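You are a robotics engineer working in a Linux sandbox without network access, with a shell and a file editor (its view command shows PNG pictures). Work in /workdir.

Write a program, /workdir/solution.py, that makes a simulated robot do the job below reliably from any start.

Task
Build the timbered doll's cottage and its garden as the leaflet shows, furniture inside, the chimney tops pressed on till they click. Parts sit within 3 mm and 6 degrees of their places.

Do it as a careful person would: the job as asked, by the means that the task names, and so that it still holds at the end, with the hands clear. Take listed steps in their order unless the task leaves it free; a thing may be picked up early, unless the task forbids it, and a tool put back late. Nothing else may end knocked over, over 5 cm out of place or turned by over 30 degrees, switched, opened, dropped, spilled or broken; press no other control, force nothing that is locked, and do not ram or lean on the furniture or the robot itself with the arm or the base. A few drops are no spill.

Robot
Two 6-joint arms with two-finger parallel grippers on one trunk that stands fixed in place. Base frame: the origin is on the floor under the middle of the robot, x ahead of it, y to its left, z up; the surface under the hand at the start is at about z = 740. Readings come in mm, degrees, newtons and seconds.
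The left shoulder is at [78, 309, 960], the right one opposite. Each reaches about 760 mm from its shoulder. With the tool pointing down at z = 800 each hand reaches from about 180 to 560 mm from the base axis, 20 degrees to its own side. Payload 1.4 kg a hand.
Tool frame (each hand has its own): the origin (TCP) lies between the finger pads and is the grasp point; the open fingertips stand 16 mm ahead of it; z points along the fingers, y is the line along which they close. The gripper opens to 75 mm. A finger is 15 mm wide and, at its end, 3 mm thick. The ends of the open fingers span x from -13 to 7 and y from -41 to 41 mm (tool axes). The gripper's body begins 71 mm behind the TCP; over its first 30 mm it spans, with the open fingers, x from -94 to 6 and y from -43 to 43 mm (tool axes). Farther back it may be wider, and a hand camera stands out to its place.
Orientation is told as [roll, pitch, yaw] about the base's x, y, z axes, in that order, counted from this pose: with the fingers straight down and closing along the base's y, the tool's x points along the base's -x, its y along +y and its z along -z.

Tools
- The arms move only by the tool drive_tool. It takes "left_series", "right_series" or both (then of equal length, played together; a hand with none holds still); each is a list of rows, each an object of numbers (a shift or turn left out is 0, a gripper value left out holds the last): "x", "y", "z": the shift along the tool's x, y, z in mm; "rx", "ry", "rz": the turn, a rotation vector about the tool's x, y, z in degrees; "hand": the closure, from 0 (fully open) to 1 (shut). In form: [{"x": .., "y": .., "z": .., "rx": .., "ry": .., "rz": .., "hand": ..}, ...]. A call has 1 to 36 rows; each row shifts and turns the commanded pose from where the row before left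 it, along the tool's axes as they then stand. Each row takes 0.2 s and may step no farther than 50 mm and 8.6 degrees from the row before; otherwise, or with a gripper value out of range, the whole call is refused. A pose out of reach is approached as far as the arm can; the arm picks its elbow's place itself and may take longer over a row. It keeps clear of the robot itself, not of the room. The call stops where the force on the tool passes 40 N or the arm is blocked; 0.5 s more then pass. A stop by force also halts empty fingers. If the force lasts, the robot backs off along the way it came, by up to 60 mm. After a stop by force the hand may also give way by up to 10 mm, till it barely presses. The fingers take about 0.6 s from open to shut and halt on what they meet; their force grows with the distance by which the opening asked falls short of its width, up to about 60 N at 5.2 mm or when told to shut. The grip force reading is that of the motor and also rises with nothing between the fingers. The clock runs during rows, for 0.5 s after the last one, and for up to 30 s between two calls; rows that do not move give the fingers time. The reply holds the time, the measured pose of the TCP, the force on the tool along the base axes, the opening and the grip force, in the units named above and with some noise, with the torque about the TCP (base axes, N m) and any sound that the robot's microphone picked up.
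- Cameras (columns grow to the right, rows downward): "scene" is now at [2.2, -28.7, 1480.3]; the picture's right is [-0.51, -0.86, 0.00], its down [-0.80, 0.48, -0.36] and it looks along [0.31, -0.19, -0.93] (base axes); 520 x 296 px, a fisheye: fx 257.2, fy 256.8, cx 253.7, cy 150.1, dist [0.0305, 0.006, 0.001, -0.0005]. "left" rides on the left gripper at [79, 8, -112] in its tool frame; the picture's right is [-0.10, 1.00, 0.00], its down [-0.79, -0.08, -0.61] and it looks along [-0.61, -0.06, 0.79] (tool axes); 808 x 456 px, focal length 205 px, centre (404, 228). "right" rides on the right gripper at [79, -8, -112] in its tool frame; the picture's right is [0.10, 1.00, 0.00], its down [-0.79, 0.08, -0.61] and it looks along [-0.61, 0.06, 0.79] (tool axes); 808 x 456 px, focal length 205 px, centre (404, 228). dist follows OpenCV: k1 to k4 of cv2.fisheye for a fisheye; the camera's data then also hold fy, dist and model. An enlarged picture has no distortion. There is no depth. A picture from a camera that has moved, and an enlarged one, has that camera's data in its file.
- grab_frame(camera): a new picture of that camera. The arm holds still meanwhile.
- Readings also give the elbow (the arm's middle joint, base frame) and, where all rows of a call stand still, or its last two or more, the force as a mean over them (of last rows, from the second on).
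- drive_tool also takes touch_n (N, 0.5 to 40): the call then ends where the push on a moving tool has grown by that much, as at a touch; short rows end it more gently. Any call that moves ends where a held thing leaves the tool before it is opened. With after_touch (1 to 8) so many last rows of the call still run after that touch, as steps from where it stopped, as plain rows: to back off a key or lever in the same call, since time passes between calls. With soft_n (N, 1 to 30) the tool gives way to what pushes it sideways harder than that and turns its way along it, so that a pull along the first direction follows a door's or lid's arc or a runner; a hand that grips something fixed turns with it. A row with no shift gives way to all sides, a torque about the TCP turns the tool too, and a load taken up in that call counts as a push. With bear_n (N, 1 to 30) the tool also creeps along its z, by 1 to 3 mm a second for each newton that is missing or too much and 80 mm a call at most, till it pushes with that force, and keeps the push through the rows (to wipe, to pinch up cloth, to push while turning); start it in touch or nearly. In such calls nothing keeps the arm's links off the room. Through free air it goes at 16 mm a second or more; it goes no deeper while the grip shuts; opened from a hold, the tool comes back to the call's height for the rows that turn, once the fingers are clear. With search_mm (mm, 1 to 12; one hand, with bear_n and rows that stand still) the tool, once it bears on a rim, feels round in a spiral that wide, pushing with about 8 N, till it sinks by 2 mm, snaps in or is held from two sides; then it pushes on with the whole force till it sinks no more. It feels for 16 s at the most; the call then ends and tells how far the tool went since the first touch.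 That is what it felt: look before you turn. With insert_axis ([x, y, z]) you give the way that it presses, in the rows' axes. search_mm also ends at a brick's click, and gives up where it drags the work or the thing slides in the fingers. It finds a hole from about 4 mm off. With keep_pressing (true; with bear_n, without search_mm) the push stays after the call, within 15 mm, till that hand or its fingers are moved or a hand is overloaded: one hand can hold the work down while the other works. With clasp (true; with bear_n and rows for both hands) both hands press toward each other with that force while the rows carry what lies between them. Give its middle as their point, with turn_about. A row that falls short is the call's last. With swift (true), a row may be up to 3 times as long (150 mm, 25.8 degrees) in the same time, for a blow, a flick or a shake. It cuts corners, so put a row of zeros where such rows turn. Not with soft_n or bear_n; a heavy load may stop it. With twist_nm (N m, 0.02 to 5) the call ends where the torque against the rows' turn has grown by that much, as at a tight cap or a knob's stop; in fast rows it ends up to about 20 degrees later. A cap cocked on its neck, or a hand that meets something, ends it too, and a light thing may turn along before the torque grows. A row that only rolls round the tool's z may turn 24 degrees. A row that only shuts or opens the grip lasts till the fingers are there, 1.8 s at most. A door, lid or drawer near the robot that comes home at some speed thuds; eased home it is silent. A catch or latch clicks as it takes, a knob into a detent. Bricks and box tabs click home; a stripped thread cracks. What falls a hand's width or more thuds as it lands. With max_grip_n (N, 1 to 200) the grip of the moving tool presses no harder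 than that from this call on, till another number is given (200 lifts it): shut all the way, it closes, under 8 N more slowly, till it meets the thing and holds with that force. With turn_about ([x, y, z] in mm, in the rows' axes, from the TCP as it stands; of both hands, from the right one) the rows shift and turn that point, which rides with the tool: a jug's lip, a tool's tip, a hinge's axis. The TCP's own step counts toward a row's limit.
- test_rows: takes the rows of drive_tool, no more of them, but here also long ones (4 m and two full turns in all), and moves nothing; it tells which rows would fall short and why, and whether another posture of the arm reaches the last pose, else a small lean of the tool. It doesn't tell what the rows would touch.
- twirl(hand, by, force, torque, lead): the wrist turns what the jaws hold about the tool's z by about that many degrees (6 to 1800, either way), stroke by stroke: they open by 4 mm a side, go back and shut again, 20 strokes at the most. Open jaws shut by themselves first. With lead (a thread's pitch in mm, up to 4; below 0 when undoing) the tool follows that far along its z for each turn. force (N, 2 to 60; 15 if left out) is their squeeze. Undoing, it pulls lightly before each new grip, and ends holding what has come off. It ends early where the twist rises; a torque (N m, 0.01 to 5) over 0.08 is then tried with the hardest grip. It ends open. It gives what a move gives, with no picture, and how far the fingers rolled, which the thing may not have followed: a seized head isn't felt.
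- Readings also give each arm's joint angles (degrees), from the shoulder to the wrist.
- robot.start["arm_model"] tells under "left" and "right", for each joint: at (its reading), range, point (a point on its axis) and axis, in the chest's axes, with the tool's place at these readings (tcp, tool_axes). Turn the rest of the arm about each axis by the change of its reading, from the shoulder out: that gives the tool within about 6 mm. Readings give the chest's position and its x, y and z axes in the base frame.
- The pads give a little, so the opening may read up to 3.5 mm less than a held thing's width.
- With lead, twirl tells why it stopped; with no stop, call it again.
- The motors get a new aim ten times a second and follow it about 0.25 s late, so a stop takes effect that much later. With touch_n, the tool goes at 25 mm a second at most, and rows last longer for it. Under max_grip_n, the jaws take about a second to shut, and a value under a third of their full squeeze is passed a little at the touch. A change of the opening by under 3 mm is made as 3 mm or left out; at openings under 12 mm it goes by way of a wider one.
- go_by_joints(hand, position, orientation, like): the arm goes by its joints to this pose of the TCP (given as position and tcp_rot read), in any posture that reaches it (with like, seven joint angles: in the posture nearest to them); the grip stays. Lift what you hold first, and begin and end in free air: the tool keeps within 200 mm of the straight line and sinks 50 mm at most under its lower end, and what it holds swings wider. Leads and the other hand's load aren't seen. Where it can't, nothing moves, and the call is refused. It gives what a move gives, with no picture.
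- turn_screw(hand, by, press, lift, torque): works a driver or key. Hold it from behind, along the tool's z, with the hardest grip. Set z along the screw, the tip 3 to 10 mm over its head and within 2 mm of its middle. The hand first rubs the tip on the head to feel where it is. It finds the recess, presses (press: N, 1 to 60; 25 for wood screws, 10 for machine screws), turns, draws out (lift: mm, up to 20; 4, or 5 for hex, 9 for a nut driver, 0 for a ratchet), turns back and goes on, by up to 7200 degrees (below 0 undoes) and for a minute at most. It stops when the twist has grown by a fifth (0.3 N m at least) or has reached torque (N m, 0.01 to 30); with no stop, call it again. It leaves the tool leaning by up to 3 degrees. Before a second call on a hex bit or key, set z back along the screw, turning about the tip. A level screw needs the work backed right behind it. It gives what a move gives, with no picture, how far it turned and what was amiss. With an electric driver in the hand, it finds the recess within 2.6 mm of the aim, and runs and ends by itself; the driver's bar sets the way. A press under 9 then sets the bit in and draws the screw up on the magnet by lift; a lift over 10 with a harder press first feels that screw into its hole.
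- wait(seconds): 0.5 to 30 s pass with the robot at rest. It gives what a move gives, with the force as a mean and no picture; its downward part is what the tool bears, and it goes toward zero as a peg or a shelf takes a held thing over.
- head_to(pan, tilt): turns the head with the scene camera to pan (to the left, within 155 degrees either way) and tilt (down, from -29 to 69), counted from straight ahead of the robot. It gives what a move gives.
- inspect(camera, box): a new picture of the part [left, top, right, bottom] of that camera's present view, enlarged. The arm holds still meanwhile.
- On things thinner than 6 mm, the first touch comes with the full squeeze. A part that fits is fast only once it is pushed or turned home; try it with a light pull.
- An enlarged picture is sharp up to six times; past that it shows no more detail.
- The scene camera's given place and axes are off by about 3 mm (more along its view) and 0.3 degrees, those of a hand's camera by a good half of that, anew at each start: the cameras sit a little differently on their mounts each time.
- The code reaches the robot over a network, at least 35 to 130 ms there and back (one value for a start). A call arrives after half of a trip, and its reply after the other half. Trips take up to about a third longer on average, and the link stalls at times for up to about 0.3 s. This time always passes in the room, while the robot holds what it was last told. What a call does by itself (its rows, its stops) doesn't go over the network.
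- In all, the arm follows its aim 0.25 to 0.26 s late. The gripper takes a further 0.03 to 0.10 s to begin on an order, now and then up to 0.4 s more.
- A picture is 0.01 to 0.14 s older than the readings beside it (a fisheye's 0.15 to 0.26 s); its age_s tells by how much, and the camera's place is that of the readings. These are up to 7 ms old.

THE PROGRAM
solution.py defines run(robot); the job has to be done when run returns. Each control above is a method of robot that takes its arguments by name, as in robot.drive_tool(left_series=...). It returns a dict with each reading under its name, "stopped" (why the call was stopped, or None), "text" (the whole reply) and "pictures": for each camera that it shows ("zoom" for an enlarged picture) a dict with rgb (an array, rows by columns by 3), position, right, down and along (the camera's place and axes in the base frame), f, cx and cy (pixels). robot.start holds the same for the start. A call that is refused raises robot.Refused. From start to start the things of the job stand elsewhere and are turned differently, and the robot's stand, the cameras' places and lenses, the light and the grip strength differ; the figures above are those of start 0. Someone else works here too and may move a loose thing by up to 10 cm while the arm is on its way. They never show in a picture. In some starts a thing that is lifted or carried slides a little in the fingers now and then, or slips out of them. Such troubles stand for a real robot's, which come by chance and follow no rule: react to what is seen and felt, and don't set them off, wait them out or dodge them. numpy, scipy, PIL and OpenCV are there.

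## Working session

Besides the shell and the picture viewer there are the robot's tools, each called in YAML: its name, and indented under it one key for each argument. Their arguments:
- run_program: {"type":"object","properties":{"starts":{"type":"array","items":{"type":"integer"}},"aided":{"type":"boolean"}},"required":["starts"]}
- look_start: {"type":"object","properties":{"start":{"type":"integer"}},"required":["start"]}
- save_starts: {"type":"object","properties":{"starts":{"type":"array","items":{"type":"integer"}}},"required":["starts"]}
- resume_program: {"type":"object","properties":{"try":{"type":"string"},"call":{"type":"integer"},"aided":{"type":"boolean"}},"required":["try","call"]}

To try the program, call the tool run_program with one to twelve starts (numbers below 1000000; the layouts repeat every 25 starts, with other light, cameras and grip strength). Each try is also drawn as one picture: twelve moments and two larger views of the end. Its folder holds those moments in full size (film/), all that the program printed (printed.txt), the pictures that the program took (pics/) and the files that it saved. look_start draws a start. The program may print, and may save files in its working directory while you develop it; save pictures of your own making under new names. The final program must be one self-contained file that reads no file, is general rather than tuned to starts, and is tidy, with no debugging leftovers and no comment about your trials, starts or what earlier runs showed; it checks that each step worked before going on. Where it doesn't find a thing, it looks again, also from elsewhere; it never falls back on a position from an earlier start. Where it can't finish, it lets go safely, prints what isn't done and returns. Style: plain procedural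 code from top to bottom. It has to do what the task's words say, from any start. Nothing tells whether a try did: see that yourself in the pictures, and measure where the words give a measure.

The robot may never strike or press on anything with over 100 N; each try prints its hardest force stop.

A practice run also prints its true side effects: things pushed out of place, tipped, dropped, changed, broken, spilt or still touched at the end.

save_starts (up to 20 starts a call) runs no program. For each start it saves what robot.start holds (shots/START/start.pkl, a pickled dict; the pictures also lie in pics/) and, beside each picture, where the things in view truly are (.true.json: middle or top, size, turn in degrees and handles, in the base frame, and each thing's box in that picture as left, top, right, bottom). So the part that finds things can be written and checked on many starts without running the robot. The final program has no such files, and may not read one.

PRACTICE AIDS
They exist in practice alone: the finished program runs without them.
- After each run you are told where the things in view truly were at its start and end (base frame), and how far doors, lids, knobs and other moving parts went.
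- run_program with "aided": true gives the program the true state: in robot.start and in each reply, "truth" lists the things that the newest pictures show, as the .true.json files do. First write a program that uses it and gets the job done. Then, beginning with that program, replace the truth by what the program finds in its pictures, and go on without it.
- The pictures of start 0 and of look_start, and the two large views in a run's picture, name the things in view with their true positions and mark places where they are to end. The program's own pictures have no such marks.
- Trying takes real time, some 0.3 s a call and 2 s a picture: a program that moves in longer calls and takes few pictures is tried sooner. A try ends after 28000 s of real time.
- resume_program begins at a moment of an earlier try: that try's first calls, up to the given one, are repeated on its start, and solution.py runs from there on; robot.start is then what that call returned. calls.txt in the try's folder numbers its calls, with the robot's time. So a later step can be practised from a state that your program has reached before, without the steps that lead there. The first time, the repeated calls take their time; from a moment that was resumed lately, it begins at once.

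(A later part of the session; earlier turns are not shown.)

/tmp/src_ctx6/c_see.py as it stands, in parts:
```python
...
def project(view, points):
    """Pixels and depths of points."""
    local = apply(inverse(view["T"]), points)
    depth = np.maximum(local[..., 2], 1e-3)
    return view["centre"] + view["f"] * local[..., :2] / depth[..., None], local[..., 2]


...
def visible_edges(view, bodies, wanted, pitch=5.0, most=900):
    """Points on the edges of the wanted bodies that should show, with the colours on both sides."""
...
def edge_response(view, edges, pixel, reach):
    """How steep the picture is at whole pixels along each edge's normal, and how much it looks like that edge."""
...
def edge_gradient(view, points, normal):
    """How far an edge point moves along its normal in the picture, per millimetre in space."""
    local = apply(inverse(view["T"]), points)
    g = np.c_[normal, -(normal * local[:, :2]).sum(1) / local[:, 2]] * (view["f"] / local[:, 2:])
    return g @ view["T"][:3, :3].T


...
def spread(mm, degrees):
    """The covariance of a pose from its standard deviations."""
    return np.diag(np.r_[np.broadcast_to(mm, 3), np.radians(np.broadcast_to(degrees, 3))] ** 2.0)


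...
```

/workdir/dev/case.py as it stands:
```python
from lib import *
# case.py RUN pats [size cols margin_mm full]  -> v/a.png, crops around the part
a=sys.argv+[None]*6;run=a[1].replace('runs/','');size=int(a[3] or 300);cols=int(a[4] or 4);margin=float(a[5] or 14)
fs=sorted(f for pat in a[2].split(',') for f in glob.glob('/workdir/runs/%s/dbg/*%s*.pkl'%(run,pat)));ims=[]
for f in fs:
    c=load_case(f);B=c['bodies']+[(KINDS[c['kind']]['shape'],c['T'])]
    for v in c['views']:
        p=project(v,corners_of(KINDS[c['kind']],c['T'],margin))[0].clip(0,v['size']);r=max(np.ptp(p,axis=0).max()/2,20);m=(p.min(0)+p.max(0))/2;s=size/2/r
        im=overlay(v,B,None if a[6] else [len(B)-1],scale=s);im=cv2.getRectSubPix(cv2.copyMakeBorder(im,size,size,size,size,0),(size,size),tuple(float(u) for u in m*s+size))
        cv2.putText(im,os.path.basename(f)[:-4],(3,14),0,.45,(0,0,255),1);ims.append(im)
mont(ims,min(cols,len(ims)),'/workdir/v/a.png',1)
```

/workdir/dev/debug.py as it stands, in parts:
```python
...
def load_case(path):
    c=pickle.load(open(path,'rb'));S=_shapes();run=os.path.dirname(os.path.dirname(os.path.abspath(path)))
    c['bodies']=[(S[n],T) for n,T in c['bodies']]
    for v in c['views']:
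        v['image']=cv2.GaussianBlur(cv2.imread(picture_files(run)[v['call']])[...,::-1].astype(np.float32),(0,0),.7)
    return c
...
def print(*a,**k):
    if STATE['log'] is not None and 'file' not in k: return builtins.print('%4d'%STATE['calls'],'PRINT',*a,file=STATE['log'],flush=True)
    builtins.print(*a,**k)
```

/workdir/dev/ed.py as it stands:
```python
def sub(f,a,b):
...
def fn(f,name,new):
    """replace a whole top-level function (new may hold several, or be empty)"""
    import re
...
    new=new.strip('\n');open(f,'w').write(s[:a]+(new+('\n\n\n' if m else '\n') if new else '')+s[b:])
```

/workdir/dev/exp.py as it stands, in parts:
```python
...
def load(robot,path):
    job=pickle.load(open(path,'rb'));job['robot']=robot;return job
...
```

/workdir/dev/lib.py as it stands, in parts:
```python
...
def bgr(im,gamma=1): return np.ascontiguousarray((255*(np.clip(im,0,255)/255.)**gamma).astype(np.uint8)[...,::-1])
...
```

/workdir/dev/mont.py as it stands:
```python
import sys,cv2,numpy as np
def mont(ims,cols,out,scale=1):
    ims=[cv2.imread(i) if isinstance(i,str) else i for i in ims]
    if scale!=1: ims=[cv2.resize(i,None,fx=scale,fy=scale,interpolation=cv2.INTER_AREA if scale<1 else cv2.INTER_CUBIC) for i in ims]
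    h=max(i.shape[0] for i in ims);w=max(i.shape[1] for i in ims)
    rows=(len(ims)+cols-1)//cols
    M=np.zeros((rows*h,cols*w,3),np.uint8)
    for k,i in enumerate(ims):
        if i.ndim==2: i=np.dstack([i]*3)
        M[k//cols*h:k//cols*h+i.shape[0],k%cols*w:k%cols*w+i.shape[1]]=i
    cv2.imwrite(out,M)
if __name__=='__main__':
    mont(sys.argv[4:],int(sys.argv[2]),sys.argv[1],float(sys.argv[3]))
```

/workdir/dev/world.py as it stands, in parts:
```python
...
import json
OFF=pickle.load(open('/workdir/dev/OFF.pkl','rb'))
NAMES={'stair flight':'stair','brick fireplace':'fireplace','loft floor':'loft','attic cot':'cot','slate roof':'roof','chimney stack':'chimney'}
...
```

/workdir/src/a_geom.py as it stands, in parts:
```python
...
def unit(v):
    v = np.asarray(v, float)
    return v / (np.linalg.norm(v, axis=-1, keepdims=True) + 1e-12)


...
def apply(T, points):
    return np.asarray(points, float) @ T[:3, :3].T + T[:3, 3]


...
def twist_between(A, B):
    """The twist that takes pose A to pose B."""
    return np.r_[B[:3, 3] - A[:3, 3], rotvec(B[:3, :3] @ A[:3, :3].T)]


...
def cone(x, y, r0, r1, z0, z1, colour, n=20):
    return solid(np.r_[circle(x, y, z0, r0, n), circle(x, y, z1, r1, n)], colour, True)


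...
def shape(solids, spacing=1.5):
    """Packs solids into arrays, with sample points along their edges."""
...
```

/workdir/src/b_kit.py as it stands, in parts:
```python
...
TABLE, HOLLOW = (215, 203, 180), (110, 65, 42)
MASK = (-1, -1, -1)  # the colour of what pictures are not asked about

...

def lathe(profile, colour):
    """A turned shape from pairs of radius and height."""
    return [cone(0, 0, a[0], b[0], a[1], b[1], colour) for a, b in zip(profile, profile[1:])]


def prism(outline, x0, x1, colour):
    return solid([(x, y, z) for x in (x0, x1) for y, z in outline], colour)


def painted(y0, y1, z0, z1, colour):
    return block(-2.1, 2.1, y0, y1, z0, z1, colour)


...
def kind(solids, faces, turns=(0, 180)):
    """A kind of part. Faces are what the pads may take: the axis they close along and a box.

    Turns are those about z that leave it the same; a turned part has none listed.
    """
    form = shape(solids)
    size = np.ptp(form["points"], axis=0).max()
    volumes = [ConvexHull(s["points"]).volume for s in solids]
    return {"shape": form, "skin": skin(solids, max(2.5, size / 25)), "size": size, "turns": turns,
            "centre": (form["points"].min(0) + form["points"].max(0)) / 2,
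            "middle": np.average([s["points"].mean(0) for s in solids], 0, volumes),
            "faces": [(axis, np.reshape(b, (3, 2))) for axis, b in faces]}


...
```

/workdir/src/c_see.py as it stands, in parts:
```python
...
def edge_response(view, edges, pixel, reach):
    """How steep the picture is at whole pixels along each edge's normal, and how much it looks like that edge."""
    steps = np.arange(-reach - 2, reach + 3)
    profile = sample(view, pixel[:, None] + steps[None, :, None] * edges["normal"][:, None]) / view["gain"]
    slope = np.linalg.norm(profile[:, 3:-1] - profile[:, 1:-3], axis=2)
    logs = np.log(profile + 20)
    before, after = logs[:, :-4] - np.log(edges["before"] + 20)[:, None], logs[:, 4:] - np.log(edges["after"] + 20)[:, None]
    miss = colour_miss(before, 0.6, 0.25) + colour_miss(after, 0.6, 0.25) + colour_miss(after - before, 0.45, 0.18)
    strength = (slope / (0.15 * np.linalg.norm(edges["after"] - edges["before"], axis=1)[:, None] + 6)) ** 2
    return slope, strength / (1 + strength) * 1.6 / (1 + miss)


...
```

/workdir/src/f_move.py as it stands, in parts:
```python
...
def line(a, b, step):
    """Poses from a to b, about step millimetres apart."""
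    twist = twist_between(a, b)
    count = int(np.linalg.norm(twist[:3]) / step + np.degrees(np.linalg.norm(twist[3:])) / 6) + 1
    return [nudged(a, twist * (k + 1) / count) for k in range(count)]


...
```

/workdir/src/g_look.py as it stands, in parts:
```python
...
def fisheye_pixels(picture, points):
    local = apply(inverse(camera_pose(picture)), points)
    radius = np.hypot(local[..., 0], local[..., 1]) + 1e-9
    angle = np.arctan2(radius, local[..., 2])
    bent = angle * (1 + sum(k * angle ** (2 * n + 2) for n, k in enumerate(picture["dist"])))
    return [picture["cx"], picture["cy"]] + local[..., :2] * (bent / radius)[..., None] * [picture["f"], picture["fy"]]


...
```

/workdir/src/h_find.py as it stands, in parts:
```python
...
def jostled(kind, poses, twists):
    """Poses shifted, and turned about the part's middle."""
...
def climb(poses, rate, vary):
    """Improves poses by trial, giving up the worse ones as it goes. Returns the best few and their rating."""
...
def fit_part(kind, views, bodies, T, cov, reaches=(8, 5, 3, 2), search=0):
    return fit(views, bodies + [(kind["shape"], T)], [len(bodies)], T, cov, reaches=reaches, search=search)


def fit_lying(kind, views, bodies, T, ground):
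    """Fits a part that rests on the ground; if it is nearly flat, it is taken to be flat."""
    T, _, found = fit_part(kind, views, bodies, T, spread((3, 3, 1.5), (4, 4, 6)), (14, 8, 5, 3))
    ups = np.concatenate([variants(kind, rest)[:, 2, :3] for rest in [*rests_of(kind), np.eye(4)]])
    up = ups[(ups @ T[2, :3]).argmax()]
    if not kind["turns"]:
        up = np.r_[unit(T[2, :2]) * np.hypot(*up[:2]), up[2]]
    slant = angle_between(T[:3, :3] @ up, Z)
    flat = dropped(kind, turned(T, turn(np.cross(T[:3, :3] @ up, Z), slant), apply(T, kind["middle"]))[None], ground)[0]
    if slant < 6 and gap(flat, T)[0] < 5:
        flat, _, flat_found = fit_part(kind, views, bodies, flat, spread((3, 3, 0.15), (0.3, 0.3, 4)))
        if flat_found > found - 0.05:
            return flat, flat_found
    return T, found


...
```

```bash
cd /workdir; L(){ awk -v a=$2 -v b=$3 '$1>=a && $1<b' runs/038_start$1/log.txt | grep -v "SAVED\|hover\|searched\| q " | sed 's/left hand out of reach, approached as far as the arm can//;s/right hand out of reach, approached as far as the arm can//' | cut -c1-140; }; L 8 1229 1290 | head -30; echo; L 14 1843 1935 | head -40; echo; L 5 400 420 | head -8; ls shots | head -30; python3 - <<'EOF'
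import json,glob
for s in range(20):
    for f in glob.glob('/workdir/shots/%d/pics/*scene*.true.json'%s)+glob.glob('/workdir/shots/%d/*scene*.true.json'%s):
        d=json.load(open(f))
        d=d if isinstance(d,list) else d.get('things',d)
        print(s,[t for t in d if 'leaf' in str(t.get('name',''))][:1]) if s<3 else None
EOF
```

```text
1229 tree take right w32.2 tilt 26 lean 0 total 7.5 at [-229.  -73.    3.] then goal tilt 60 lean 0 cost 2.6 sunk 11.6
1236    last look 0.61 [ 0.24  0.28 -0.25] [ 0.16 -0.05 -0.02]
1238    REPLY right None [": row 4 (row 4: the arm would meet the robot's body; short by 3.0 mm and 0.0 degrees)"]
1238    MISHAP advance the right arm fell short of its aim
1239 tree take right w32.2 tilt 26 lean 0 total 9.5 at [-229.  -73.    3.] then goal tilt 60 lean 0 cost 2.6 sunk 11.6
1243    last look 0.59 [-0.08  0.27 -0.15] [ 0.01  0.03 -0.06]
1245    REPLY right None [": row 4 (row 4: the arm would meet the robot's body; short by 3.0 mm and 0.0 degrees)"]
1245    close_on [-0.93  3.29 -5.32] [-0.03  0.22  0.25]
1247 tree take right w32.2 tilt 26 lean 0 total 10.8 at [-229.  -72.    2.] then goal tilt 60 lean 0 cost 2.6 sunk 11.6
1251    last look 0.62 [-0.01 -0.   -0.14] [-0.07 -0.17  0.07]
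1253    close_on [-1.65  2.29 -4.13] [ 0.11 -0.3  -0.01]
1254    REPLY right None [": row 5 (row 5: the arm would meet the robot's body; short by 4.0 mm and 0.0 degrees)"]
1254    MISHAP advance the right arm fell short of its aim
1255 tree take right w32.2 tilt 26 lean 0 total 12.1 at [-229.  -72.    2.] then goal tilt 60 lean 0 cost 2.6 sunk 11.6
1259    last look 0.64 [-0.01  0.06 -0.12] [ 0.04  0.08 -0.03]
1261    close_on [-1.19  3.58 -2.06] [0.26 0.11 0.05]
1262    close_on [-0.29  2.82 -2.72] [ 0.24  0.12 -0.06]
1263    REPLY right None [": row 6 (row 6: the arm would meet the robot's body; short by 3.0 mm and 0.0 degrees)"]
1263    close_on [-1.07  1.56 -2.43] [ 0.02  0.19 -0.2 ]
1265 tree take right w32.2 tilt 26 lean 0 total 13.3 at [-229.  -72.    2.] then goal tilt 60 lean 0 cost 2.6 sunk 11.6
1269    last look 0.63 [-0.02  0.06 -0.05] [ 0.   -0.01  0.02]
1271    close_on [-1.21  1.64  0.96] [ 0.14  0.28 -0.26]
1272    close_on [-1.59  1.08  0.9 ] [ 0.27 -0.04 -0.16]
1273    close_on [-0.5  -0.04  0.19] [ 0.26 -0.04  0.31]
1274    grip 29.8 32.2 59.4
1275 tree goal  tilt 60 lean 0 cost 2.6 sunk 11.6
1285    held 0.47 ['0.73', '0.68'] [-0.81  0.73  0.79] [-0.5   0.18  0.14] sd [0.24 0.26 0.36]

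1843    REPLY right stopped in row 1 (right hand): the held thing left the tool; the commanded pose is now the measured one ['stopped in row
1843    MISHAP advance the right arm was stopped: stopped in row 1 (right hand): the held thing left the tool; the commanded pose is now the
1843 barrel take right w21.2 tilt 10 lean 0 total 3.3 at [-265.  -58.   -9.] then goal tilt 10 lean 0 cost 0.4 sunk 4
1847    gone barrel [-265.48  -58.39   -9.  ]
1847    patch 21664 [-270.84  -28.22   -9.  ]
1848    patch 772 [-241.11  -59.11   -0.  ]
1849    patch 229 [-174.13  -71.97    0.  ]
1850    patch 98 [-180.49 -168.13    0.  ]
1854    patch 833 [-47.18  15.43  13.52]
1855    patch 790 [-114.24  -47.33    5.96]
1856    patch 635 [-270.75  -62.73   -9.  ]
1857    found barrel [-265.82  -58.52   -9.  ] [-0. -0.  1.] -151
1857    patch 484 [-83.75 -61.68  13.6 ]
1858    patch 468 [-70.63 -97.52  13.5 ]
1859    patch 289 [-136.85  -27.82   -0.  ]
1860    patch 247 [ -7.04  49.49 124.47]
1861    patch 75 [ -1.51  50.73 139.68]
1862 barrel take right w21.2 tilt 10 lean 0 total 4.7 at [-266.  -59.   -9.] then goal tilt 10 lean 0 cost 0.4 sunk 4
1866    gone barrel [-265.82  -58.52   -9.  ]
1866    patch 32696 [-262.13 -114.08   -6.61]
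1867    patch 854 [-239.14  -53.61   -0.  ]
1868    patch 169 [-170.41  -63.32    0.  ]
1872    patch 826 [-47.01  16.42  13.52]
1873    patch 760 [-114.78  -48.7     5.18]
1874    patch 658 [-270.4   -63.04   -9.  ]
1875    found barrel [-265.79  -58.51   -9.  ] [-0. -0.  1.] -142
1875    patch 299 [-135.26  -28.27   -0.  ]
1876    patch 257 [-86.31 -57.84  13.68]
1877    patch 239 [ -7.04  49.4  124.48]
1878    patch 73 [ -1.45  50.62 139.68]
1879    patch 72 [ -74.38 -105.03   13.5 ]
1880 barrel take right w21.2 tilt 10 lean 0 total 5.4 at [-266.  -59.   -9.] then goal tilt 10 lean 0 cost 0.4 sunk 4
1884    gone barrel [-265.79  -58.51   -9.  ]
1884    patch 33058 [-264.59  -11.37   -7.37]
1885    patch 740 [-241.13  -51.42   -0.  ]
1886    patch 170 [-171.95  -51.68    0.  ]
1887    patch 104 [-180.79 -167.56   -0.  ]
1891    patch 817 [-46.92  15.53  13.52]
1892    patch 815 [-114.05  -49.44    6.01]
1893    patch 688 [-270.22  -63.02   -9.  ]

 405    placed 0.80 off 0.57 angle 0.10 [-0.39 -0.41  0.06]
 406 loft take right w5.0 tilt 20 lean 0 total 0.9 at [-212.  190.   -1.] then goal tilt 20 lean 0 cost 0.2 sunk 4
 412    last look 0.86 [0.13 0.19 0.63] [ 0.05  0.16 -0.11]
 414    REPLY right None [": row 3 (row 3: the arm would meet the robot's body; short by 4.0 mm and 0.0 degrees)"]
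 414    MISHAP advance the right arm fell short of its aim
 414 loft take right w5.0 tilt 10 lean 0 total 1.3 at [-211.  190.    0.] then goal tilt 10 lean 0 cost 0.0 sunk 4
 414    MISHAP advance no clear way for the right arm
 414 loft take right w5.0 tilt 20 lean 0 total 1.9 at [-211.  190.    0.] then goal tilt 20 lean 0 cost 0.2 sunk 4
0
1
10
11
12
13
14
15
16
17
18
19
2
3
4
5
6
7
8
9
0 []
1 []
2 []
```

```bash
cd /workdir; python3 dev/case.py 038_start14 1847,1866,1857 450 3 90 1; ls shots/12; python3 - <<'EOF'
import json,glob
f=glob.glob('/workdir/shots/12/**/*.true.json',recursive=True);print(f)
d=json.load(open([x for x in f if 'scene' in x][0]))
print(type(d), d.keys() if isinstance(d,dict) else '')
for t in (d if isinstance(d,list) else d['things']): print({k:v for k,v in t.items() if k in('name','middle','top','size','turn')})
EOF
```

```text
pics
start.pkl
['/workdir/shots/12/pics/000_scene.true.json', '/workdir/shots/12/pics/000_right.true.json', '/workdir/shots/12/pics/000_left.true.json']
<class 'dict'> dict_keys(['time_s', 'things'])
{'name': 'long wall panel', 'size': [134.0, 4.0, 58.0]}
{'name': 'red door panel', 'size': [34.0, 4.0, 58.0]}
{'name': 'side wall panel', 'size': [74.0, 4.0, 58.0]}
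{'name': 'window panel', 'size': [44.0, 4.0, 58.0]}
{'name': 'side wall panel', 'size': [74.0, 4.0, 58.0]}
{'name': 'window panel', 'size': [44.0, 4.0, 58.0]}
{'name': 'brick fireplace', 'size': [16.0, 36.0, 46.0]}
{'name': 'stair flight', 'size': [42.0, 18.0, 49.0]}
{'name': 'loft floor', 'size': [156.0, 96.0, 29.0]}
{'name': 'gable panel', 'size': [82.0, 4.0, 48.0]}
{'name': 'gable panel', 'size': [82.0, 4.0, 48.0]}
{'name': 'attic cot', 'size': [36.0, 20.0, 17.0]}
{'name': 'slate roof', 'size': [164.0, 114.0, 78.0]}
{'name': 'chimney stack', 'size': [34.0, 22.0, 31.0]}
{'name': 'picket fence', 'size': [62.0, 4.0, 29.0]}
{'name': 'picket fence', 'size': [62.0, 4.0, 29.0]}
```

View /workdir/v/a.png

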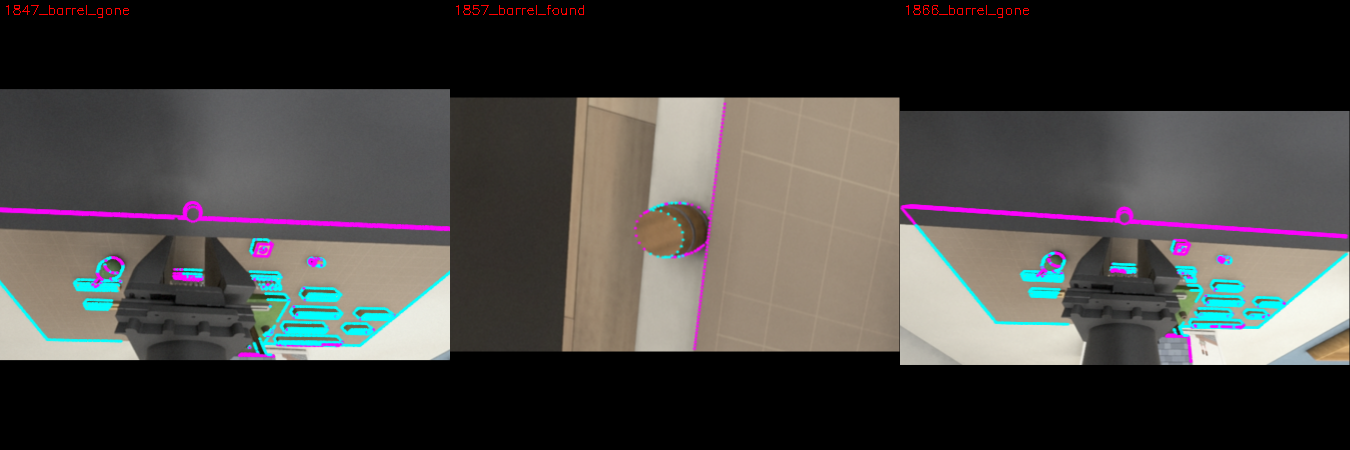

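```bash
cd /workdir; cat > dev/t.py <<'EOF'
from lib import *
OFF=pickle.load(open('/workdir/dev/OFF.pkl','rb'));ims=[]
for s in (0,12,1,3,5,14,16,18,6,11,4,17):
    st=pickle.load(open('/workdir/shots/%d/start.pkl'%s,'rb'));p=st['pictures']['scene'];o=np.array(OFF[s])
    o=np.r_[o[:2],749]
    xs=np.arange(330,-20,-1.5);ys=np.arange(480,-480,-1.5)
    G=np.stack(np.broadcast_arrays(xs[:,None],ys[None,:],-9.),-1)+o
    im=bgr(cv2.remap(np.asarray(p['rgb'],np.float32),fisheye_pixels(p,G).astype(np.float32),None,cv2.INTER_LINEAR))
    for y in(-290,-210,0,210,290): cv2.line(im,(int((480-y)/1.5),150),(int((480-y)/1.5),175),(0,0,255))
    cv2.line(im,(0,int((330-78)/1.5)),(640,int((330-78)/1.5)),(255,0,0));cv2.putText(im,str(s),(3,14),0,.5,(0,0,255));ims.append(im)
mont(ims,3,'/workdir/v/a.png',1)
EOF
python3 dev/t.py
```

```text
(no output)
```

View /workdir/v/a.png

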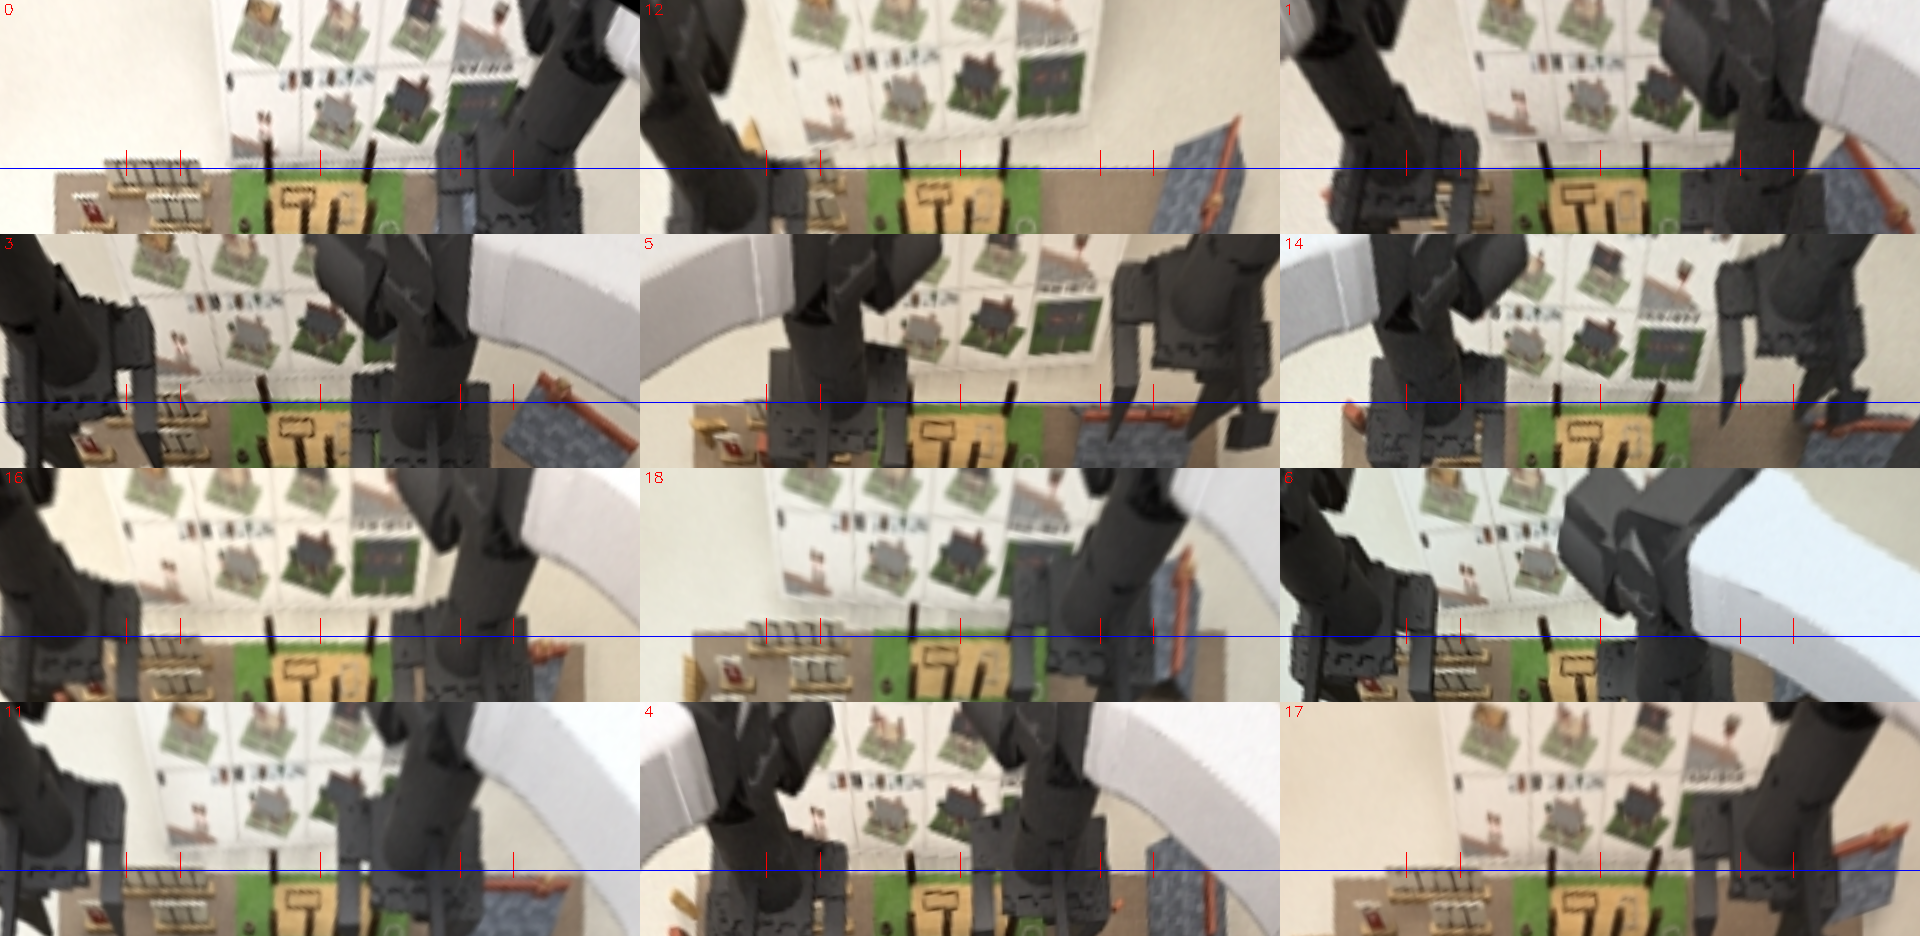

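```bash
cd /workdir; cat > dev/t.py <<'EOF'
import json,glob,pickle,numpy as np
OFF=pickle.load(open('/workdir/dev/OFF.pkl','rb'))
first=1
for s in range(20):
    seen={}
    for f in glob.glob('/workdir/shots/%d/pics/*.true.json'%s):
        for t in json.load(open(f))['things']:
            if first: print(t);first=0
            k=[k for k in t if 'mid' in k or 'pos' in k or 'top' in k][0]
            if not any(w in t['name'] for w in('panel','fence')): seen[t['name']+str(round(t[k][0]))]=(t['name'],np.array(t[k])[:2]-OFF[s][:2])
    print(s,OFF[s][:2].round() if hasattr(OFF[s],'round') else OFF[s],' '.join('%s(%.0f,%.0f)'%(n.split()[0][:5] if 'top' not in n else 'pot',*p) for n,p in seen.values()))
EOF
python3 dev/t.py
```

```text
{'name': 'long wall panel', 'centre': [628.0, 152.0, 778.0], 'size': [134.0, 4.0, 58.0], 'yaw': -90.0, 'tilt': 0, 'foot_top_z': [749.0, 806.0], 'box': [98, 92, 136, 118]}
0 [594. -80.] brick(155,875) stair(146,869) loft(155,858) attic(146,850) slate(155,907) chimn(155,860)
1 [544.  70.] brick(205,725) stair(205,728) loft(205,708) attic(205,696) slate(196,757) chimn(205,710)
2 [594. -80.] brick(155,875) stair(155,878) loft(155,858) attic(155,846) slate(146,907) chimn(155,860)
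3 [494.  70.] brick(255,725) stair(255,728) loft(255,708) attic(255,696) slate(255,757) chimn(255,710)
4 [494. -30.] brick(246,816) stair(246,829) loft(255,808) attic(255,796) slate(255,857) chimn(255,810)
5 [444. -80.] brick(305,875) stair(305,878) loft(305,858) attic(305,846) slate(305,907) chimn(305,860)
6 [494.  20.] brick(255,775) stair(255,778) loft(255,758) attic(246,753) slate(255,807) chimn(255,760)
7 [594. -80.] brick(155,875) stair(155,878) loft(155,858) attic(155,846) slate(146,907) chimn(155,860)
8 [444. -80.] brick(305,875) stair(305,878) loft(305,858) attic(305,846) slate(296,907) chimn(290,856)
9 [544. -30.] brick(196,786) stair(205,828) loft(205,808) attic(205,796) slate(196,857) chimn(205,810)
10 [544. -80.] brick(205,875) stair(205,878) loft(205,858) attic(205,846) slate(205,907) chimn(205,860)
11 [494. -80.] brick(255,875) stair(246,879) loft(255,858) attic(246,849) slate(255,907) chimn(255,860)
12 [594.  20.] brick(155,775) stair(146,738) loft(155,758) attic(155,746) slate(146,815) chimn(146,751)
13 [494. -30.] brick(255,825) stair(246,828) loft(255,808) attic(255,796) slate(255,857) chimn(255,810)
14 [ 444. -130.] brick(305,925) stair(305,928) loft(305,908) attic(305,896) slate(305,957) chimn(305,910)
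15 [544. -30.] brick(205,825) stair(205,828) loft(205,808) attic(205,796) slate(196,866) chimn(205,810)
16 [544.  20.] brick(205,775) stair(205,778) loft(205,758) attic(205,746) slate(205,807) chimn(205,760)
17 [544. -80.] brick(205,875) stair(196,880) loft(205,858) attic(196,840) slate(196,907) chimn(205,860)
18 [ 544. -130.] brick(205,925) stair(205,928) loft(205,908) attic(205,896) slate(205,957) chimn(205,910)
19 [544. -30.] brick(205,825) stair(205,828) loft(205,808) attic(205,796) slate(205,857) chimn(205,810)
```

```bash
cd /workdir; sed -i "s/k=\[k for k in t if .*/k='centre'/" dev/t.py; python3 dev/t.py | tail -20; python3 dev/t.py >/dev/null; cat dev/f8.py dev/f9.py | head -60; ls runs/038_start12
```

```text
0 [594. -80.] brick(-80,384) stair(-190,406) loft(-202,235) attic(-263,-331) slate(6,-250) chimn(-204,-359)
1 [544.  70.] brick(-4,371) stair(-125,367) loft(-202,235) attic(-252,-371) slate(-6,-386) chimn(-173,-154)
2 [594. -80.] brick(60,326) stair(-123,323) loft(-202,235) attic(-220,-156) slate(-155,-362) chimn(-245,-202)
3 [494.  70.] brick(19,387) stair(-240,13) loft(-202,235) attic(-151,-132) slate(1,-369) chimn(-180,-218)
4 [494. -30.] brick(-48,403) stair(14,407) loft(-190,360) attic(-99,-298) slate(22,-335) chimn(-252,-93)
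5 [444. -80.] brick(-19,272) stair(19,356) loft(-211,190) attic(-57,-367) slate(6,-250) chimn(-173,-336)
6 [494.  20.] brick(-129,388) stair(38,340) loft(-202,235) attic(-258,-309) slate(44,-316) chimn(-102,-377)
7 [594. -80.] brick(-231,96) stair(-70,378) loft(-202,235) attic(-88,-376) slate(27,-313) chimn(-187,-360)
8 [444. -80.] brick(-105,259) stair(-135,376) loft(-202,235) attic(-233,-262) slate(-16,-348) chimn(-230,-418)
9 [544. -30.] brick(98,240) stair(66,342) loft(-202,235) attic(-154,-368) slate(43,-327) chimn(-242,-253)
10 [544. -80.] brick(-115,350) stair(21,381) loft(-202,235) attic(-237,-290) slate(6,-250) chimn(-223,-159)
11 [494. -80.] brick(61,373) stair(-173,410) loft(-202,235) attic(-200,-400) slate(6,-250) chimn(-168,-321)
12 [594.  20.] brick(-101,320) stair(101,286) loft(-202,235) attic(-181,-263) slate(4,-359) chimn(-148,-403)
13 [494. -30.] brick(-232,125) stair(-108,410) loft(-220,341) attic(-155,-287) slate(-28,-368) chimn(-161,-183)
14 [ 444. -130.] brick(31,358) stair(-255,115) loft(-178,381) attic(-111,-312) slate(-10,-361) chimn(-212,-270)
15 [544. -30.] brick(-201,370) stair(-44,241) loft(-202,235) attic(-172,-335) slate(69,-304) chimn(-171,-149)
16 [544.  20.] brick(-37,365) stair(-167,351) loft(-202,235) attic(-227,-255) slate(6,-250) chimn(-138,-313)
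17 [544. -80.] brick(-183,342) stair(-46,407) loft(-202,235) attic(-274,-210) slate(53,-334) chimn(-211,-99)
18 [ 544. -130.] brick(-181,340) stair(-26,384) loft(-202,235) attic(-144,-370) slate(40,-287) chimn(-221,-382)
19 [544. -30.] brick(-207,159) stair(-118,299) loft(-223,346) attic(-187,-269) slate(17,-351) chimn(-131,-346)
"""f8.py JOBFILE [kinds]: plan every remaining part of a saved job"""
from lib import *
def tilt(T): return np.degrees(np.arccos(-T[2,2]))
job=pickle.load(open(sys.argv[1],'rb'));only=sys.argv[2:]
for p in job['parts']:
    if p['done']: continue
    if p['T'] is not None and (not only or p['kind'] in only):
        t=time.time();L=next_leg(job,p);t=time.time()-t
        if L is None: print('  %-10s NONE'%p['kind'],p['T'][:3,3],'%.1fs'%t)
        else:
            n=L['then'];print('  %-10s %5s w%4.1f tilt %2.0f lean %3.0f -> %-5s'%(p['kind'],L['hand'],L['width'],tilt(L['tool']),L['lean'],n['to']),('tilt %2.0f lean %3.0f'%(tilt(n['tool']),n['lean']) if n['to']!='hand' else ' '*16),'total %.1f (%.1f %.1f) %.1fs'%(L['total'],L['cost'],L['expected'],t),p['T'][:3,3].round())
    p['T']=p['goal']
    if p['kind']=='pot':
        t=time.time();h,T=pressing_pose(job,p,apply(p['T'],15*Z));print('     press',h,h and 'tilt %.0f give %.0f'%(tilt(T),gap(T,T)[0]+gap(aim_for(job['arms'][h],T),aim_for(job['arms'][h],T,-20*Z))[0]),'%.1fs'%(time.time()-t))
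"""f9.py JOBFILE index: why no leg"""
from lib import *
def tilt(T): return np.degrees(np.arccos(-T[2,2]))
job=pickle.load(open(sys.argv[1],'rb'))
for i in map(int,sys.argv[2:]):
    for p in job['parts'][:i]: p['T']=p['goal']
    part=job['parts'][i];kind=KINDS[part['kind']];grips=grips_of(kind);grounds=widened(ground_of(job,[part]));print(part['kind'],part['T'][:3,3],'up',part['T'][:3,2],len(grips['G']),job['kit'][:3,3])
    for h,arm in job['arms'].items():
        a=stances(arm,grips,variants(kind,part['T']),rise_at(part,part['T']),None,LEANS);b=stances(arm,grips,variants(kind,part['T']),rise_at(part,part['T']),grounds,LEANS)
        fits=[arm_fits(job,part,h,b['tool'][g],grips['width'][g]) for g in np.flatnonzero(np.isfinite(b['cost']))]
        c=stances(arm,grips,variants(kind,part['goal']),20);d=goal_stances(job,part,arm,grips,grounds);k=np.flatnonzero(np.isfinite(d['cost']))
        f2=[arm_fits(job,part,h,d['tool'][g],grips['width'][g]) for g in k]
        print(' ',h,'pick reach',np.isfinite(a['cost']).sum(),'room',np.isfinite(b['cost']).sum(),'fits',sum(fits),'| goal reach',np.isfinite(c['cost']).sum(),'room',len(k),'fits',sum(f2),'tilts',sorted({int(round(tilt(d['tool'][g]))) for g in k}))
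calls.txt
dbg
film
film.png
job146.pkl
job46.pkl
log.txt
moves.txt
pics
printed.txt
solution.py
```

```bash
cd /workdir; free -g | head -2; sed -n '/^def skin/,$p' src/a_geom.py; grep -n MAX_PLANES src/a_geom.py | head -2; cat dev/ed.py
```

```text
               total        used        free      shared  buff/cache   available
Mem:               3           0           3           0           0           3
def skin(solids, spacing):
    """Points all over the surface of solids, their corners among them."""
    found = [s["points"] for s in solids]
    for s in solids:
        for a, b, c in s["points"][ConvexHull(s["points"]).simplices]:
            n = int(2 * max(np.linalg.norm(b - a), np.linalg.norm(c - a)) / spacing) + 1
            u, v = np.mgrid[:n + 1, :n + 1].reshape(2, -1, 1) / n
            found.append((a + u * (b - a) + v * (c - a))[(u + v)[:, 0] < 1.001])
    points = np.concatenate(found)
    return points[np.unique(np.round(points / spacing), axis=0, return_index=True)[1]]


def shape(solids, spacing=1.5):
    """Packs solids into arrays, with sample points along their edges."""
    samples = []
    for s in solids:
        for a, b, n0, n1, smooth in s["edges"]:
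            length = np.linalg.norm(b - a)
            count = max(1, int(length / spacing))
            for k in range(count if length > 0.8 else 0):
                samples.append(np.r_[a + (b - a) * (k + 0.5) / count, (b - a) / length, n0, n1,
                                     smooth, length / count, (k * 0.618 + len(samples) // 97 * 0.37) % 1])
    samples = np.array(samples)
    low = np.array([s["points"].min(0) for s in solids])
    high = np.array([s["points"].max(0) for s in solids])
    return {"planes": np.array([s["planes"] for s in solids]), "low": low, "high": high,
            "colours": np.array([s["colour"] for s in solids]),
            "points": np.concatenate([s["points"] for s in solids]),
            "at": samples[:, :3], "along": samples[:, 3:6], "sides": samples[:, 6:12].reshape(-1, 2, 3),
            "smooth": samples[:, 12] > 0, "length": samples[:, 13], "lot": samples[:, 14]}
87:MAX_PLANES = 26
105:    planes += [planes[0]] * (MAX_PLANES - len(planes))
def sub(f,a,b):
    f='/workdir/src/'+f.removesuffix('.py')+'.py';s=open(f).read();assert s.count(a)==1,(f,s.count(a),a);open(f,'w').write(s.replace(a,b))
def fn(f,name,new):
    """replace a whole top-level function (new may hold several, or be empty)"""
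    import re
    f='/workdir/src/'+f.removesuffix('.py')+'.py';s=open(f).read();a=s.index('\ndef %s('%name)+1;m=re.search(r'\n\n\n(?=\S)',s[a:]);b=a+m.end() if m else len(s)
    new=new.strip('\n');open(f,'w').write(s[:a]+(new+('\n\n\n' if m else '\n') if new else '')+s[b:])
```

```bash
cd /workdir; python3 - <<'EOF'
import sys;sys.path.insert(0,'dev')
from ed import *
sub('b_kit','''def lathe(profile, colour):
    """A turned shape from pairs of radius and height."""
    return [cone(0, 0, a[0], b[0], a[1], b[1], colour) for a, b in zip(profile, profile[1:])]
''','''def lathe(profile, colour):
    """A turned shape from pairs of radius and height. Where its cones meet, they show an edge only in outline."""
    cones = [cone(0, 0, a[0], b[0], a[1], b[1], colour) for a, b in zip(profile, profile[1:])]
    for lower, upper, (_, z) in zip(cones, cones[1:], profile[1:]):
        joints = [[edge for edge in piece["edges"] if edge[0][2] == edge[1][2] == z] for piece in (lower, upper)]
        for piece in (lower, upper):
            piece["edges"] = [edge for edge in piece["edges"] if not edge[0][2] == edge[1][2] == z]
        for a, b, *sides, _ in joints[0]:
            twin = min(joints[1], key=lambda edge: np.linalg.norm(edge[0] + edge[1] - a - b))
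            lower["edges"].append((a, b, *(min(pair, key=lambda side: abs(side[2])) for pair in (sides, twin[2:4])), True))
    return cones
''')
sub('b_kit','''    form = shape(solids)
    size = np.ptp(form["points"], axis=0).max()
''','''    size = np.ptp(np.concatenate([s["points"] for s in solids]), axis=0).max()
    form = shape(solids, np.clip(size / 35, 0.6, 1.5))
''')
sub('a_geom','(k * 0.618 + len(samples) // 97 * 0.37) % 1])','len(samples) * 0.618 % 1])')
EOF
cat > dev/bench.py <<'EOF'
from lib import *
import collections
_pf=picture_files;_c={}
def picture_files(run):
    if run not in _c: _c[run]=_pf(run)
    return _c[run]
import lib;lib.picture_files=picture_files
def cases(n=2,tags=('held','take','placed'),runs='038'):
    rng=np.random.default_rng(0);by=collections.defaultdict(list)
    for f in sorted(glob.glob('/workdir/runs/%s_*/dbg/*.pkl'%runs)):
        _,k,t=os.path.basename(f)[:-4].split('_')
        if t in tags: by[f.split('/')[3],k,t].append(f)
    return [f for v in by.values() for f in v[:n]]
if __name__=='__main__':
  for setting in sys.argv[1:]:
    exec(setting,lib.__dict__);rng=np.random.default_rng(1);R=collections.defaultdict(list);t0=time.time()
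    for f in cases(1):
        c=load_case(f);kind=KINDS[c['kind']];V=c['views'];B=c['bodies']
        T,_,fd=lib.fit_part(kind,V,B,c['T'],spread(2,2),(5,3,2));ok=[];wrong=[]
        for k in range(2):
            G=jostled(kind,T[None],np.r_[rng.normal(0,1.8,3),np.radians(rng.normal(0,1.5,3))][None])[0]
            T2,_,f2=lib.fit_near(kind,V,B,G) if hasattr(lib,'fit_near') else lib.fit_part(kind,V,B,G,spread(2,2),(14,8,5,3,2))
            d=twist_between(T,T2)[:3]+np.cross(twist_between(T,T2)[3:],T[:3,:3]@kind['middle'])
            if len(V)==1: s=unit(V[0]['T'][:3,3]-T[:3,3]);d=d-s*(d@s)
            ok.append(np.linalg.norm(d)<0.7)
        G=jostled(kind,T[None],np.r_[6*unit(np.cross(V[0]['T'][:3,2],rng.normal(0,1,3))),np.radians(rng.normal(0,6,3))][None])[0]
        R[c['kind']].append((fd,np.mean(ok),lib.fit_part(kind,V,B,G,spread(2,2),(5,3,2))[2]))
    A=np.concatenate(list(R.values()))
    print(setting,'n',len(A),'found %.2f low %.2f ok %.2f wrong %.2f hi %.2f'%(A[:,0].mean(),np.percentile(A[:,0],10),A[:,1].mean(),A[:,2].mean(),np.percentile(A[:,2],90)),'%.0fs'%(time.time()-t0))
    print('   ',' '.join('%s %.2f/%.2f/%.2f'%(k[:5],*np.mean(v,0)) for k,v in R.items()),flush=True)
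EOF
python3 - <<'EOF'
import sys;sys.path.insert(0,'/workdir/dev')
from ed import *
sub('c_see','''    miss = colour_miss(before, 0.6, 0.25) + colour_miss(after, 0.6, 0.25) + colour_miss(after - before, 0.45, 0.18)''','''    miss = colour_miss(before, PP[0], PP[1], PP[2]) + colour_miss(after, PP[0], PP[1], PP[2])
    miss += colour_miss((after - before) * np.sign(edges["before"] - edges["after"]).sum(1).clip(-1, 1)[:, None, None], PP[3], PP[4], PP[5])''')
fn('c_see','colour_miss','''
PP = [0.6, 0.6, 0.25, 0.45, 0.45, 0.18]


def colour_miss(ratio, darker, brighter, hue_scale):
    """The squared size of a logarithmic colour ratio, with shade forgiven more than hue."""
    shade = ratio.mean(-1)
    return (shade / np.where(shade < 0, darker, brighter)) ** 2 + ((ratio - shade[..., None]) ** 2).sum(-1) / hue_scale ** 2
''')
EOF
python3 dev/bench.py "PP=[.6,.6,.25,.45,.45,.18]" "PP=[1.2,.6,.25,1.0,.45,.18]" > v/b1.txt & python3 dev/bench.py "PP=[1.2,.6,.3,1.0,.6,.25]" "PP=[2,.8,.4,1.5,.7,.3]" > v/b2.txt; wait; cat v/b1.txt v/b2.txt
```

```text
PP=[.6,.6,.25,.45,.45,.18] n 155 found 0.66 low 0.46 ok 0.76 wrong 0.12 hi 0.23 85s
    stair 0.55/0.73/0.08 firep 0.62/0.87/0.08 long  0.70/0.85/0.27 side  0.70/0.83/0.16 door 0.74/0.75/0.12 windo 0.70/0.71/0.13 loft 0.78/1.00/0.13 cot 0.56/0.72/0.04 gable 0.71/0.78/0.21 roof 0.61/0.89/0.15 chimn 0.68/0.39/0.11 pot 0.67/0.44/0.03 barre 0.66/0.81/0.07 tree 0.53/0.81/0.06 fence 0.66/0.58/0.11
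PP=[1.2,.6,.25,1.0,.45,.18] n 155 found 0.68 low 0.50 ok 0.75 wrong 0.13 hi 0.25 91s
    stair 0.58/0.63/0.10 firep 0.65/0.87/0.09 long  0.72/0.81/0.29 side  0.71/0.83/0.16 door 0.75/0.75/0.14 windo 0.72/0.71/0.15 loft 0.80/0.95/0.13 cot 0.59/0.67/0.05 gable 0.75/0.78/0.24 roof 0.62/0.94/0.16 chimn 0.73/0.44/0.12 pot 0.70/0.50/0.03 barre 0.67/0.81/0.06 tree 0.55/0.88/0.06 fence 0.70/0.67/0.12
PP=[1.2,.6,.3,1.0,.6,.25] n 155 found 0.72 low 0.55 ok 0.74 wrong 0.14 hi 0.27 84s
    stair 0.62/0.63/0.11 firep 0.68/0.83/0.11 long  0.76/0.81/0.28 side  0.75/0.83/0.18 door 0.77/0.71/0.14 windo 0.76/0.71/0.15 loft 0.82/0.95/0.16 cot 0.64/0.61/0.06 gable 0.77/0.78/0.25 roof 0.67/0.89/0.19 chimn 0.77/0.44/0.13 pot 0.75/0.62/0.04 barre 0.69/0.75/0.08 tree 0.59/0.81/0.08 fence 0.73/0.58/0.14
PP=[2,.8,.4,1.5,.7,.3] n 155 found 0.75 low 0.61 ok 0.72 wrong 0.16 hi 0.31 88s
    stair 0.67/0.63/0.13 firep 0.72/0.80/0.13 long  0.79/0.73/0.30 side  0.77/0.83/0.21 door 0.79/0.71/0.18 windo 0.79/0.67/0.18 loft 0.85/0.95/0.18 cot 0.66/0.61/0.08 gable 0.80/0.78/0.28 roof 0.71/0.89/0.16 chimn 0.79/0.39/0.16 pot 0.79/0.62/0.05 barre 0.70/0.69/0.09 tree 0.61/0.81/0.09 fence 0.74/0.58/0.17
```

```bash
cd /workdir; python3 - <<'EOF'
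import sys;sys.path.insert(0,'/workdir/dev')
from ed import *
sub('h_find','''def fit_lying(''','''def fit_near(kind, views, bodies, T, cov=spread(2.5, 2)):
    """Like fit_part, for a part that may be farther from T than its edges are from each other."""
    tables, root, dice = [], np.linalg.cholesky(cov), np.random.default_rng(0)
    for view in views:
        edges = visible_edges(view, bodies + [(kind["shape"], T)], [len(bodies)], 4.0, 200)
        if len(edges["at"]) > 5:
            points = apply(T, edges["at"])
            g = edge_gradient(view, points, edges["normal"])
            J = np.c_[g, np.cross(points - apply(T, kind["middle"]), g)] @ root
            reach = int(np.clip(2.5 * np.linalg.norm(J, axis=1).mean(), 8, 70))
            quality = edge_response(view, edges, project(view, points)[0], reach)[1].astype(np.float32)
            tables.append((J, reach, cv2.GaussianBlur(quality, (21, 1), 1 + reach / QQ[0])))

    def rate(trials):
        agreed = [quality[np.arange(len(J)), np.clip(trials @ J.T + reach + 0.5, 0, 2 * reach).astype(int)].sum(1) / np.sqrt(len(J))
                  for J, reach, quality in tables]
        return sum(agreed) - QQ[1] * (trials ** 2).sum(1)

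    guesses = climb(dice.normal(0, 1, (3000, 6)), rate, lambda trials, step: trials + dice.normal(0, step / 4, trials.shape))[0]
    fits = [fit_part(kind, views, bodies, T, cov, (14, 8, 5, 3, 2)),
            fit_part(kind, views, bodies, jostled(kind, T[None], guesses[:1] @ root.T)[0], cov, (5, 3, 2))]
    return fits[int(fits[1][2] > fits[0][2] + 0.02)]


QQ = [25, 0.05]


def fit_lying(''')
EOF
P="PP=[1.2,.6,.3,1.0,.6,.25]"; python3 dev/bench.py "$P;QQ=[25,.05]" "$P;QQ=[50,.05]" > v/b1.txt & python3 dev/bench.py "$P;QQ=[25,.015]" "PP=[1.2,.6,.25,1.0,.45,.18];QQ=[25,.03]" > v/b2.txt; wait; cat v/b1.txt v/b2.txt
```

```text
PP=[1.2,.6,.3,1.0,.6,.25];QQ=[25,.05] n 155 found 0.72 low 0.55 ok 0.89 wrong 0.14 hi 0.27 142s
    stair 0.62/0.73/0.11 firep 0.68/1.00/0.11 long  0.76/0.81/0.28 side  0.75/0.88/0.18 door 0.77/1.00/0.14 windo 0.76/0.88/0.15 loft 0.82/1.00/0.16 cot 0.64/0.78/0.06 gable 0.77/0.83/0.25 roof 0.67/1.00/0.19 chimn 0.77/1.00/0.13 pot 0.75/1.00/0.04 barre 0.69/0.81/0.08 tree 0.59/0.88/0.08 fence 0.73/0.75/0.14
PP=[1.2,.6,.3,1.0,.6,.25];QQ=[50,.05] n 155 found 0.72 low 0.55 ok 0.89 wrong 0.14 hi 0.27 134s
    stair 0.62/0.73/0.11 firep 0.68/1.00/0.11 long  0.76/0.81/0.28 side  0.75/0.88/0.18 door 0.77/1.00/0.14 windo 0.76/0.92/0.15 loft 0.82/1.00/0.16 cot 0.64/0.83/0.06 gable 0.77/0.83/0.25 roof 0.67/1.00/0.19 chimn 0.77/1.00/0.13 pot 0.75/1.00/0.04 barre 0.69/0.81/0.08 tree 0.59/0.88/0.08 fence 0.73/0.67/0.14
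PP=[1.2,.6,.3,1.0,.6,.25];QQ=[25,.015] n 155 found 0.72 low 0.55 ok 0.89 wrong 0.14 hi 0.27 142s
    stair 0.62/0.70/0.11 firep 0.68/1.00/0.11 long  0.76/0.88/0.28 side  0.75/0.83/0.18 door 0.77/0.96/0.14 windo 0.76/0.96/0.15 loft 0.82/1.00/0.16 cot 0.64/0.78/0.06 gable 0.77/0.83/0.25 roof 0.67/1.00/0.19 chimn 0.77/1.00/0.13 pot 0.75/1.00/0.04 barre 0.69/0.81/0.08 tree 0.59/0.88/0.08 fence 0.73/0.67/0.14
PP=[1.2,.6,.25,1.0,.45,.18];QQ=[25,.03] n 155 found 0.68 low 0.50 ok 0.90 wrong 0.13 hi 0.25 135s
    stair 0.58/0.73/0.10 firep 0.65/1.00/0.09 long  0.72/0.81/0.29 side  0.71/0.92/0.16 door 0.75/1.00/0.14 windo 0.72/0.92/0.15 loft 0.80/1.00/0.13 cot 0.59/0.89/0.05 gable 0.75/0.78/0.24 roof 0.62/1.00/0.16 chimn 0.73/1.00/0.12 pot 0.70/1.00/0.03 barre 0.67/0.88/0.06 tree 0.55/0.88/0.06 fence 0.70/0.67/0.12
```

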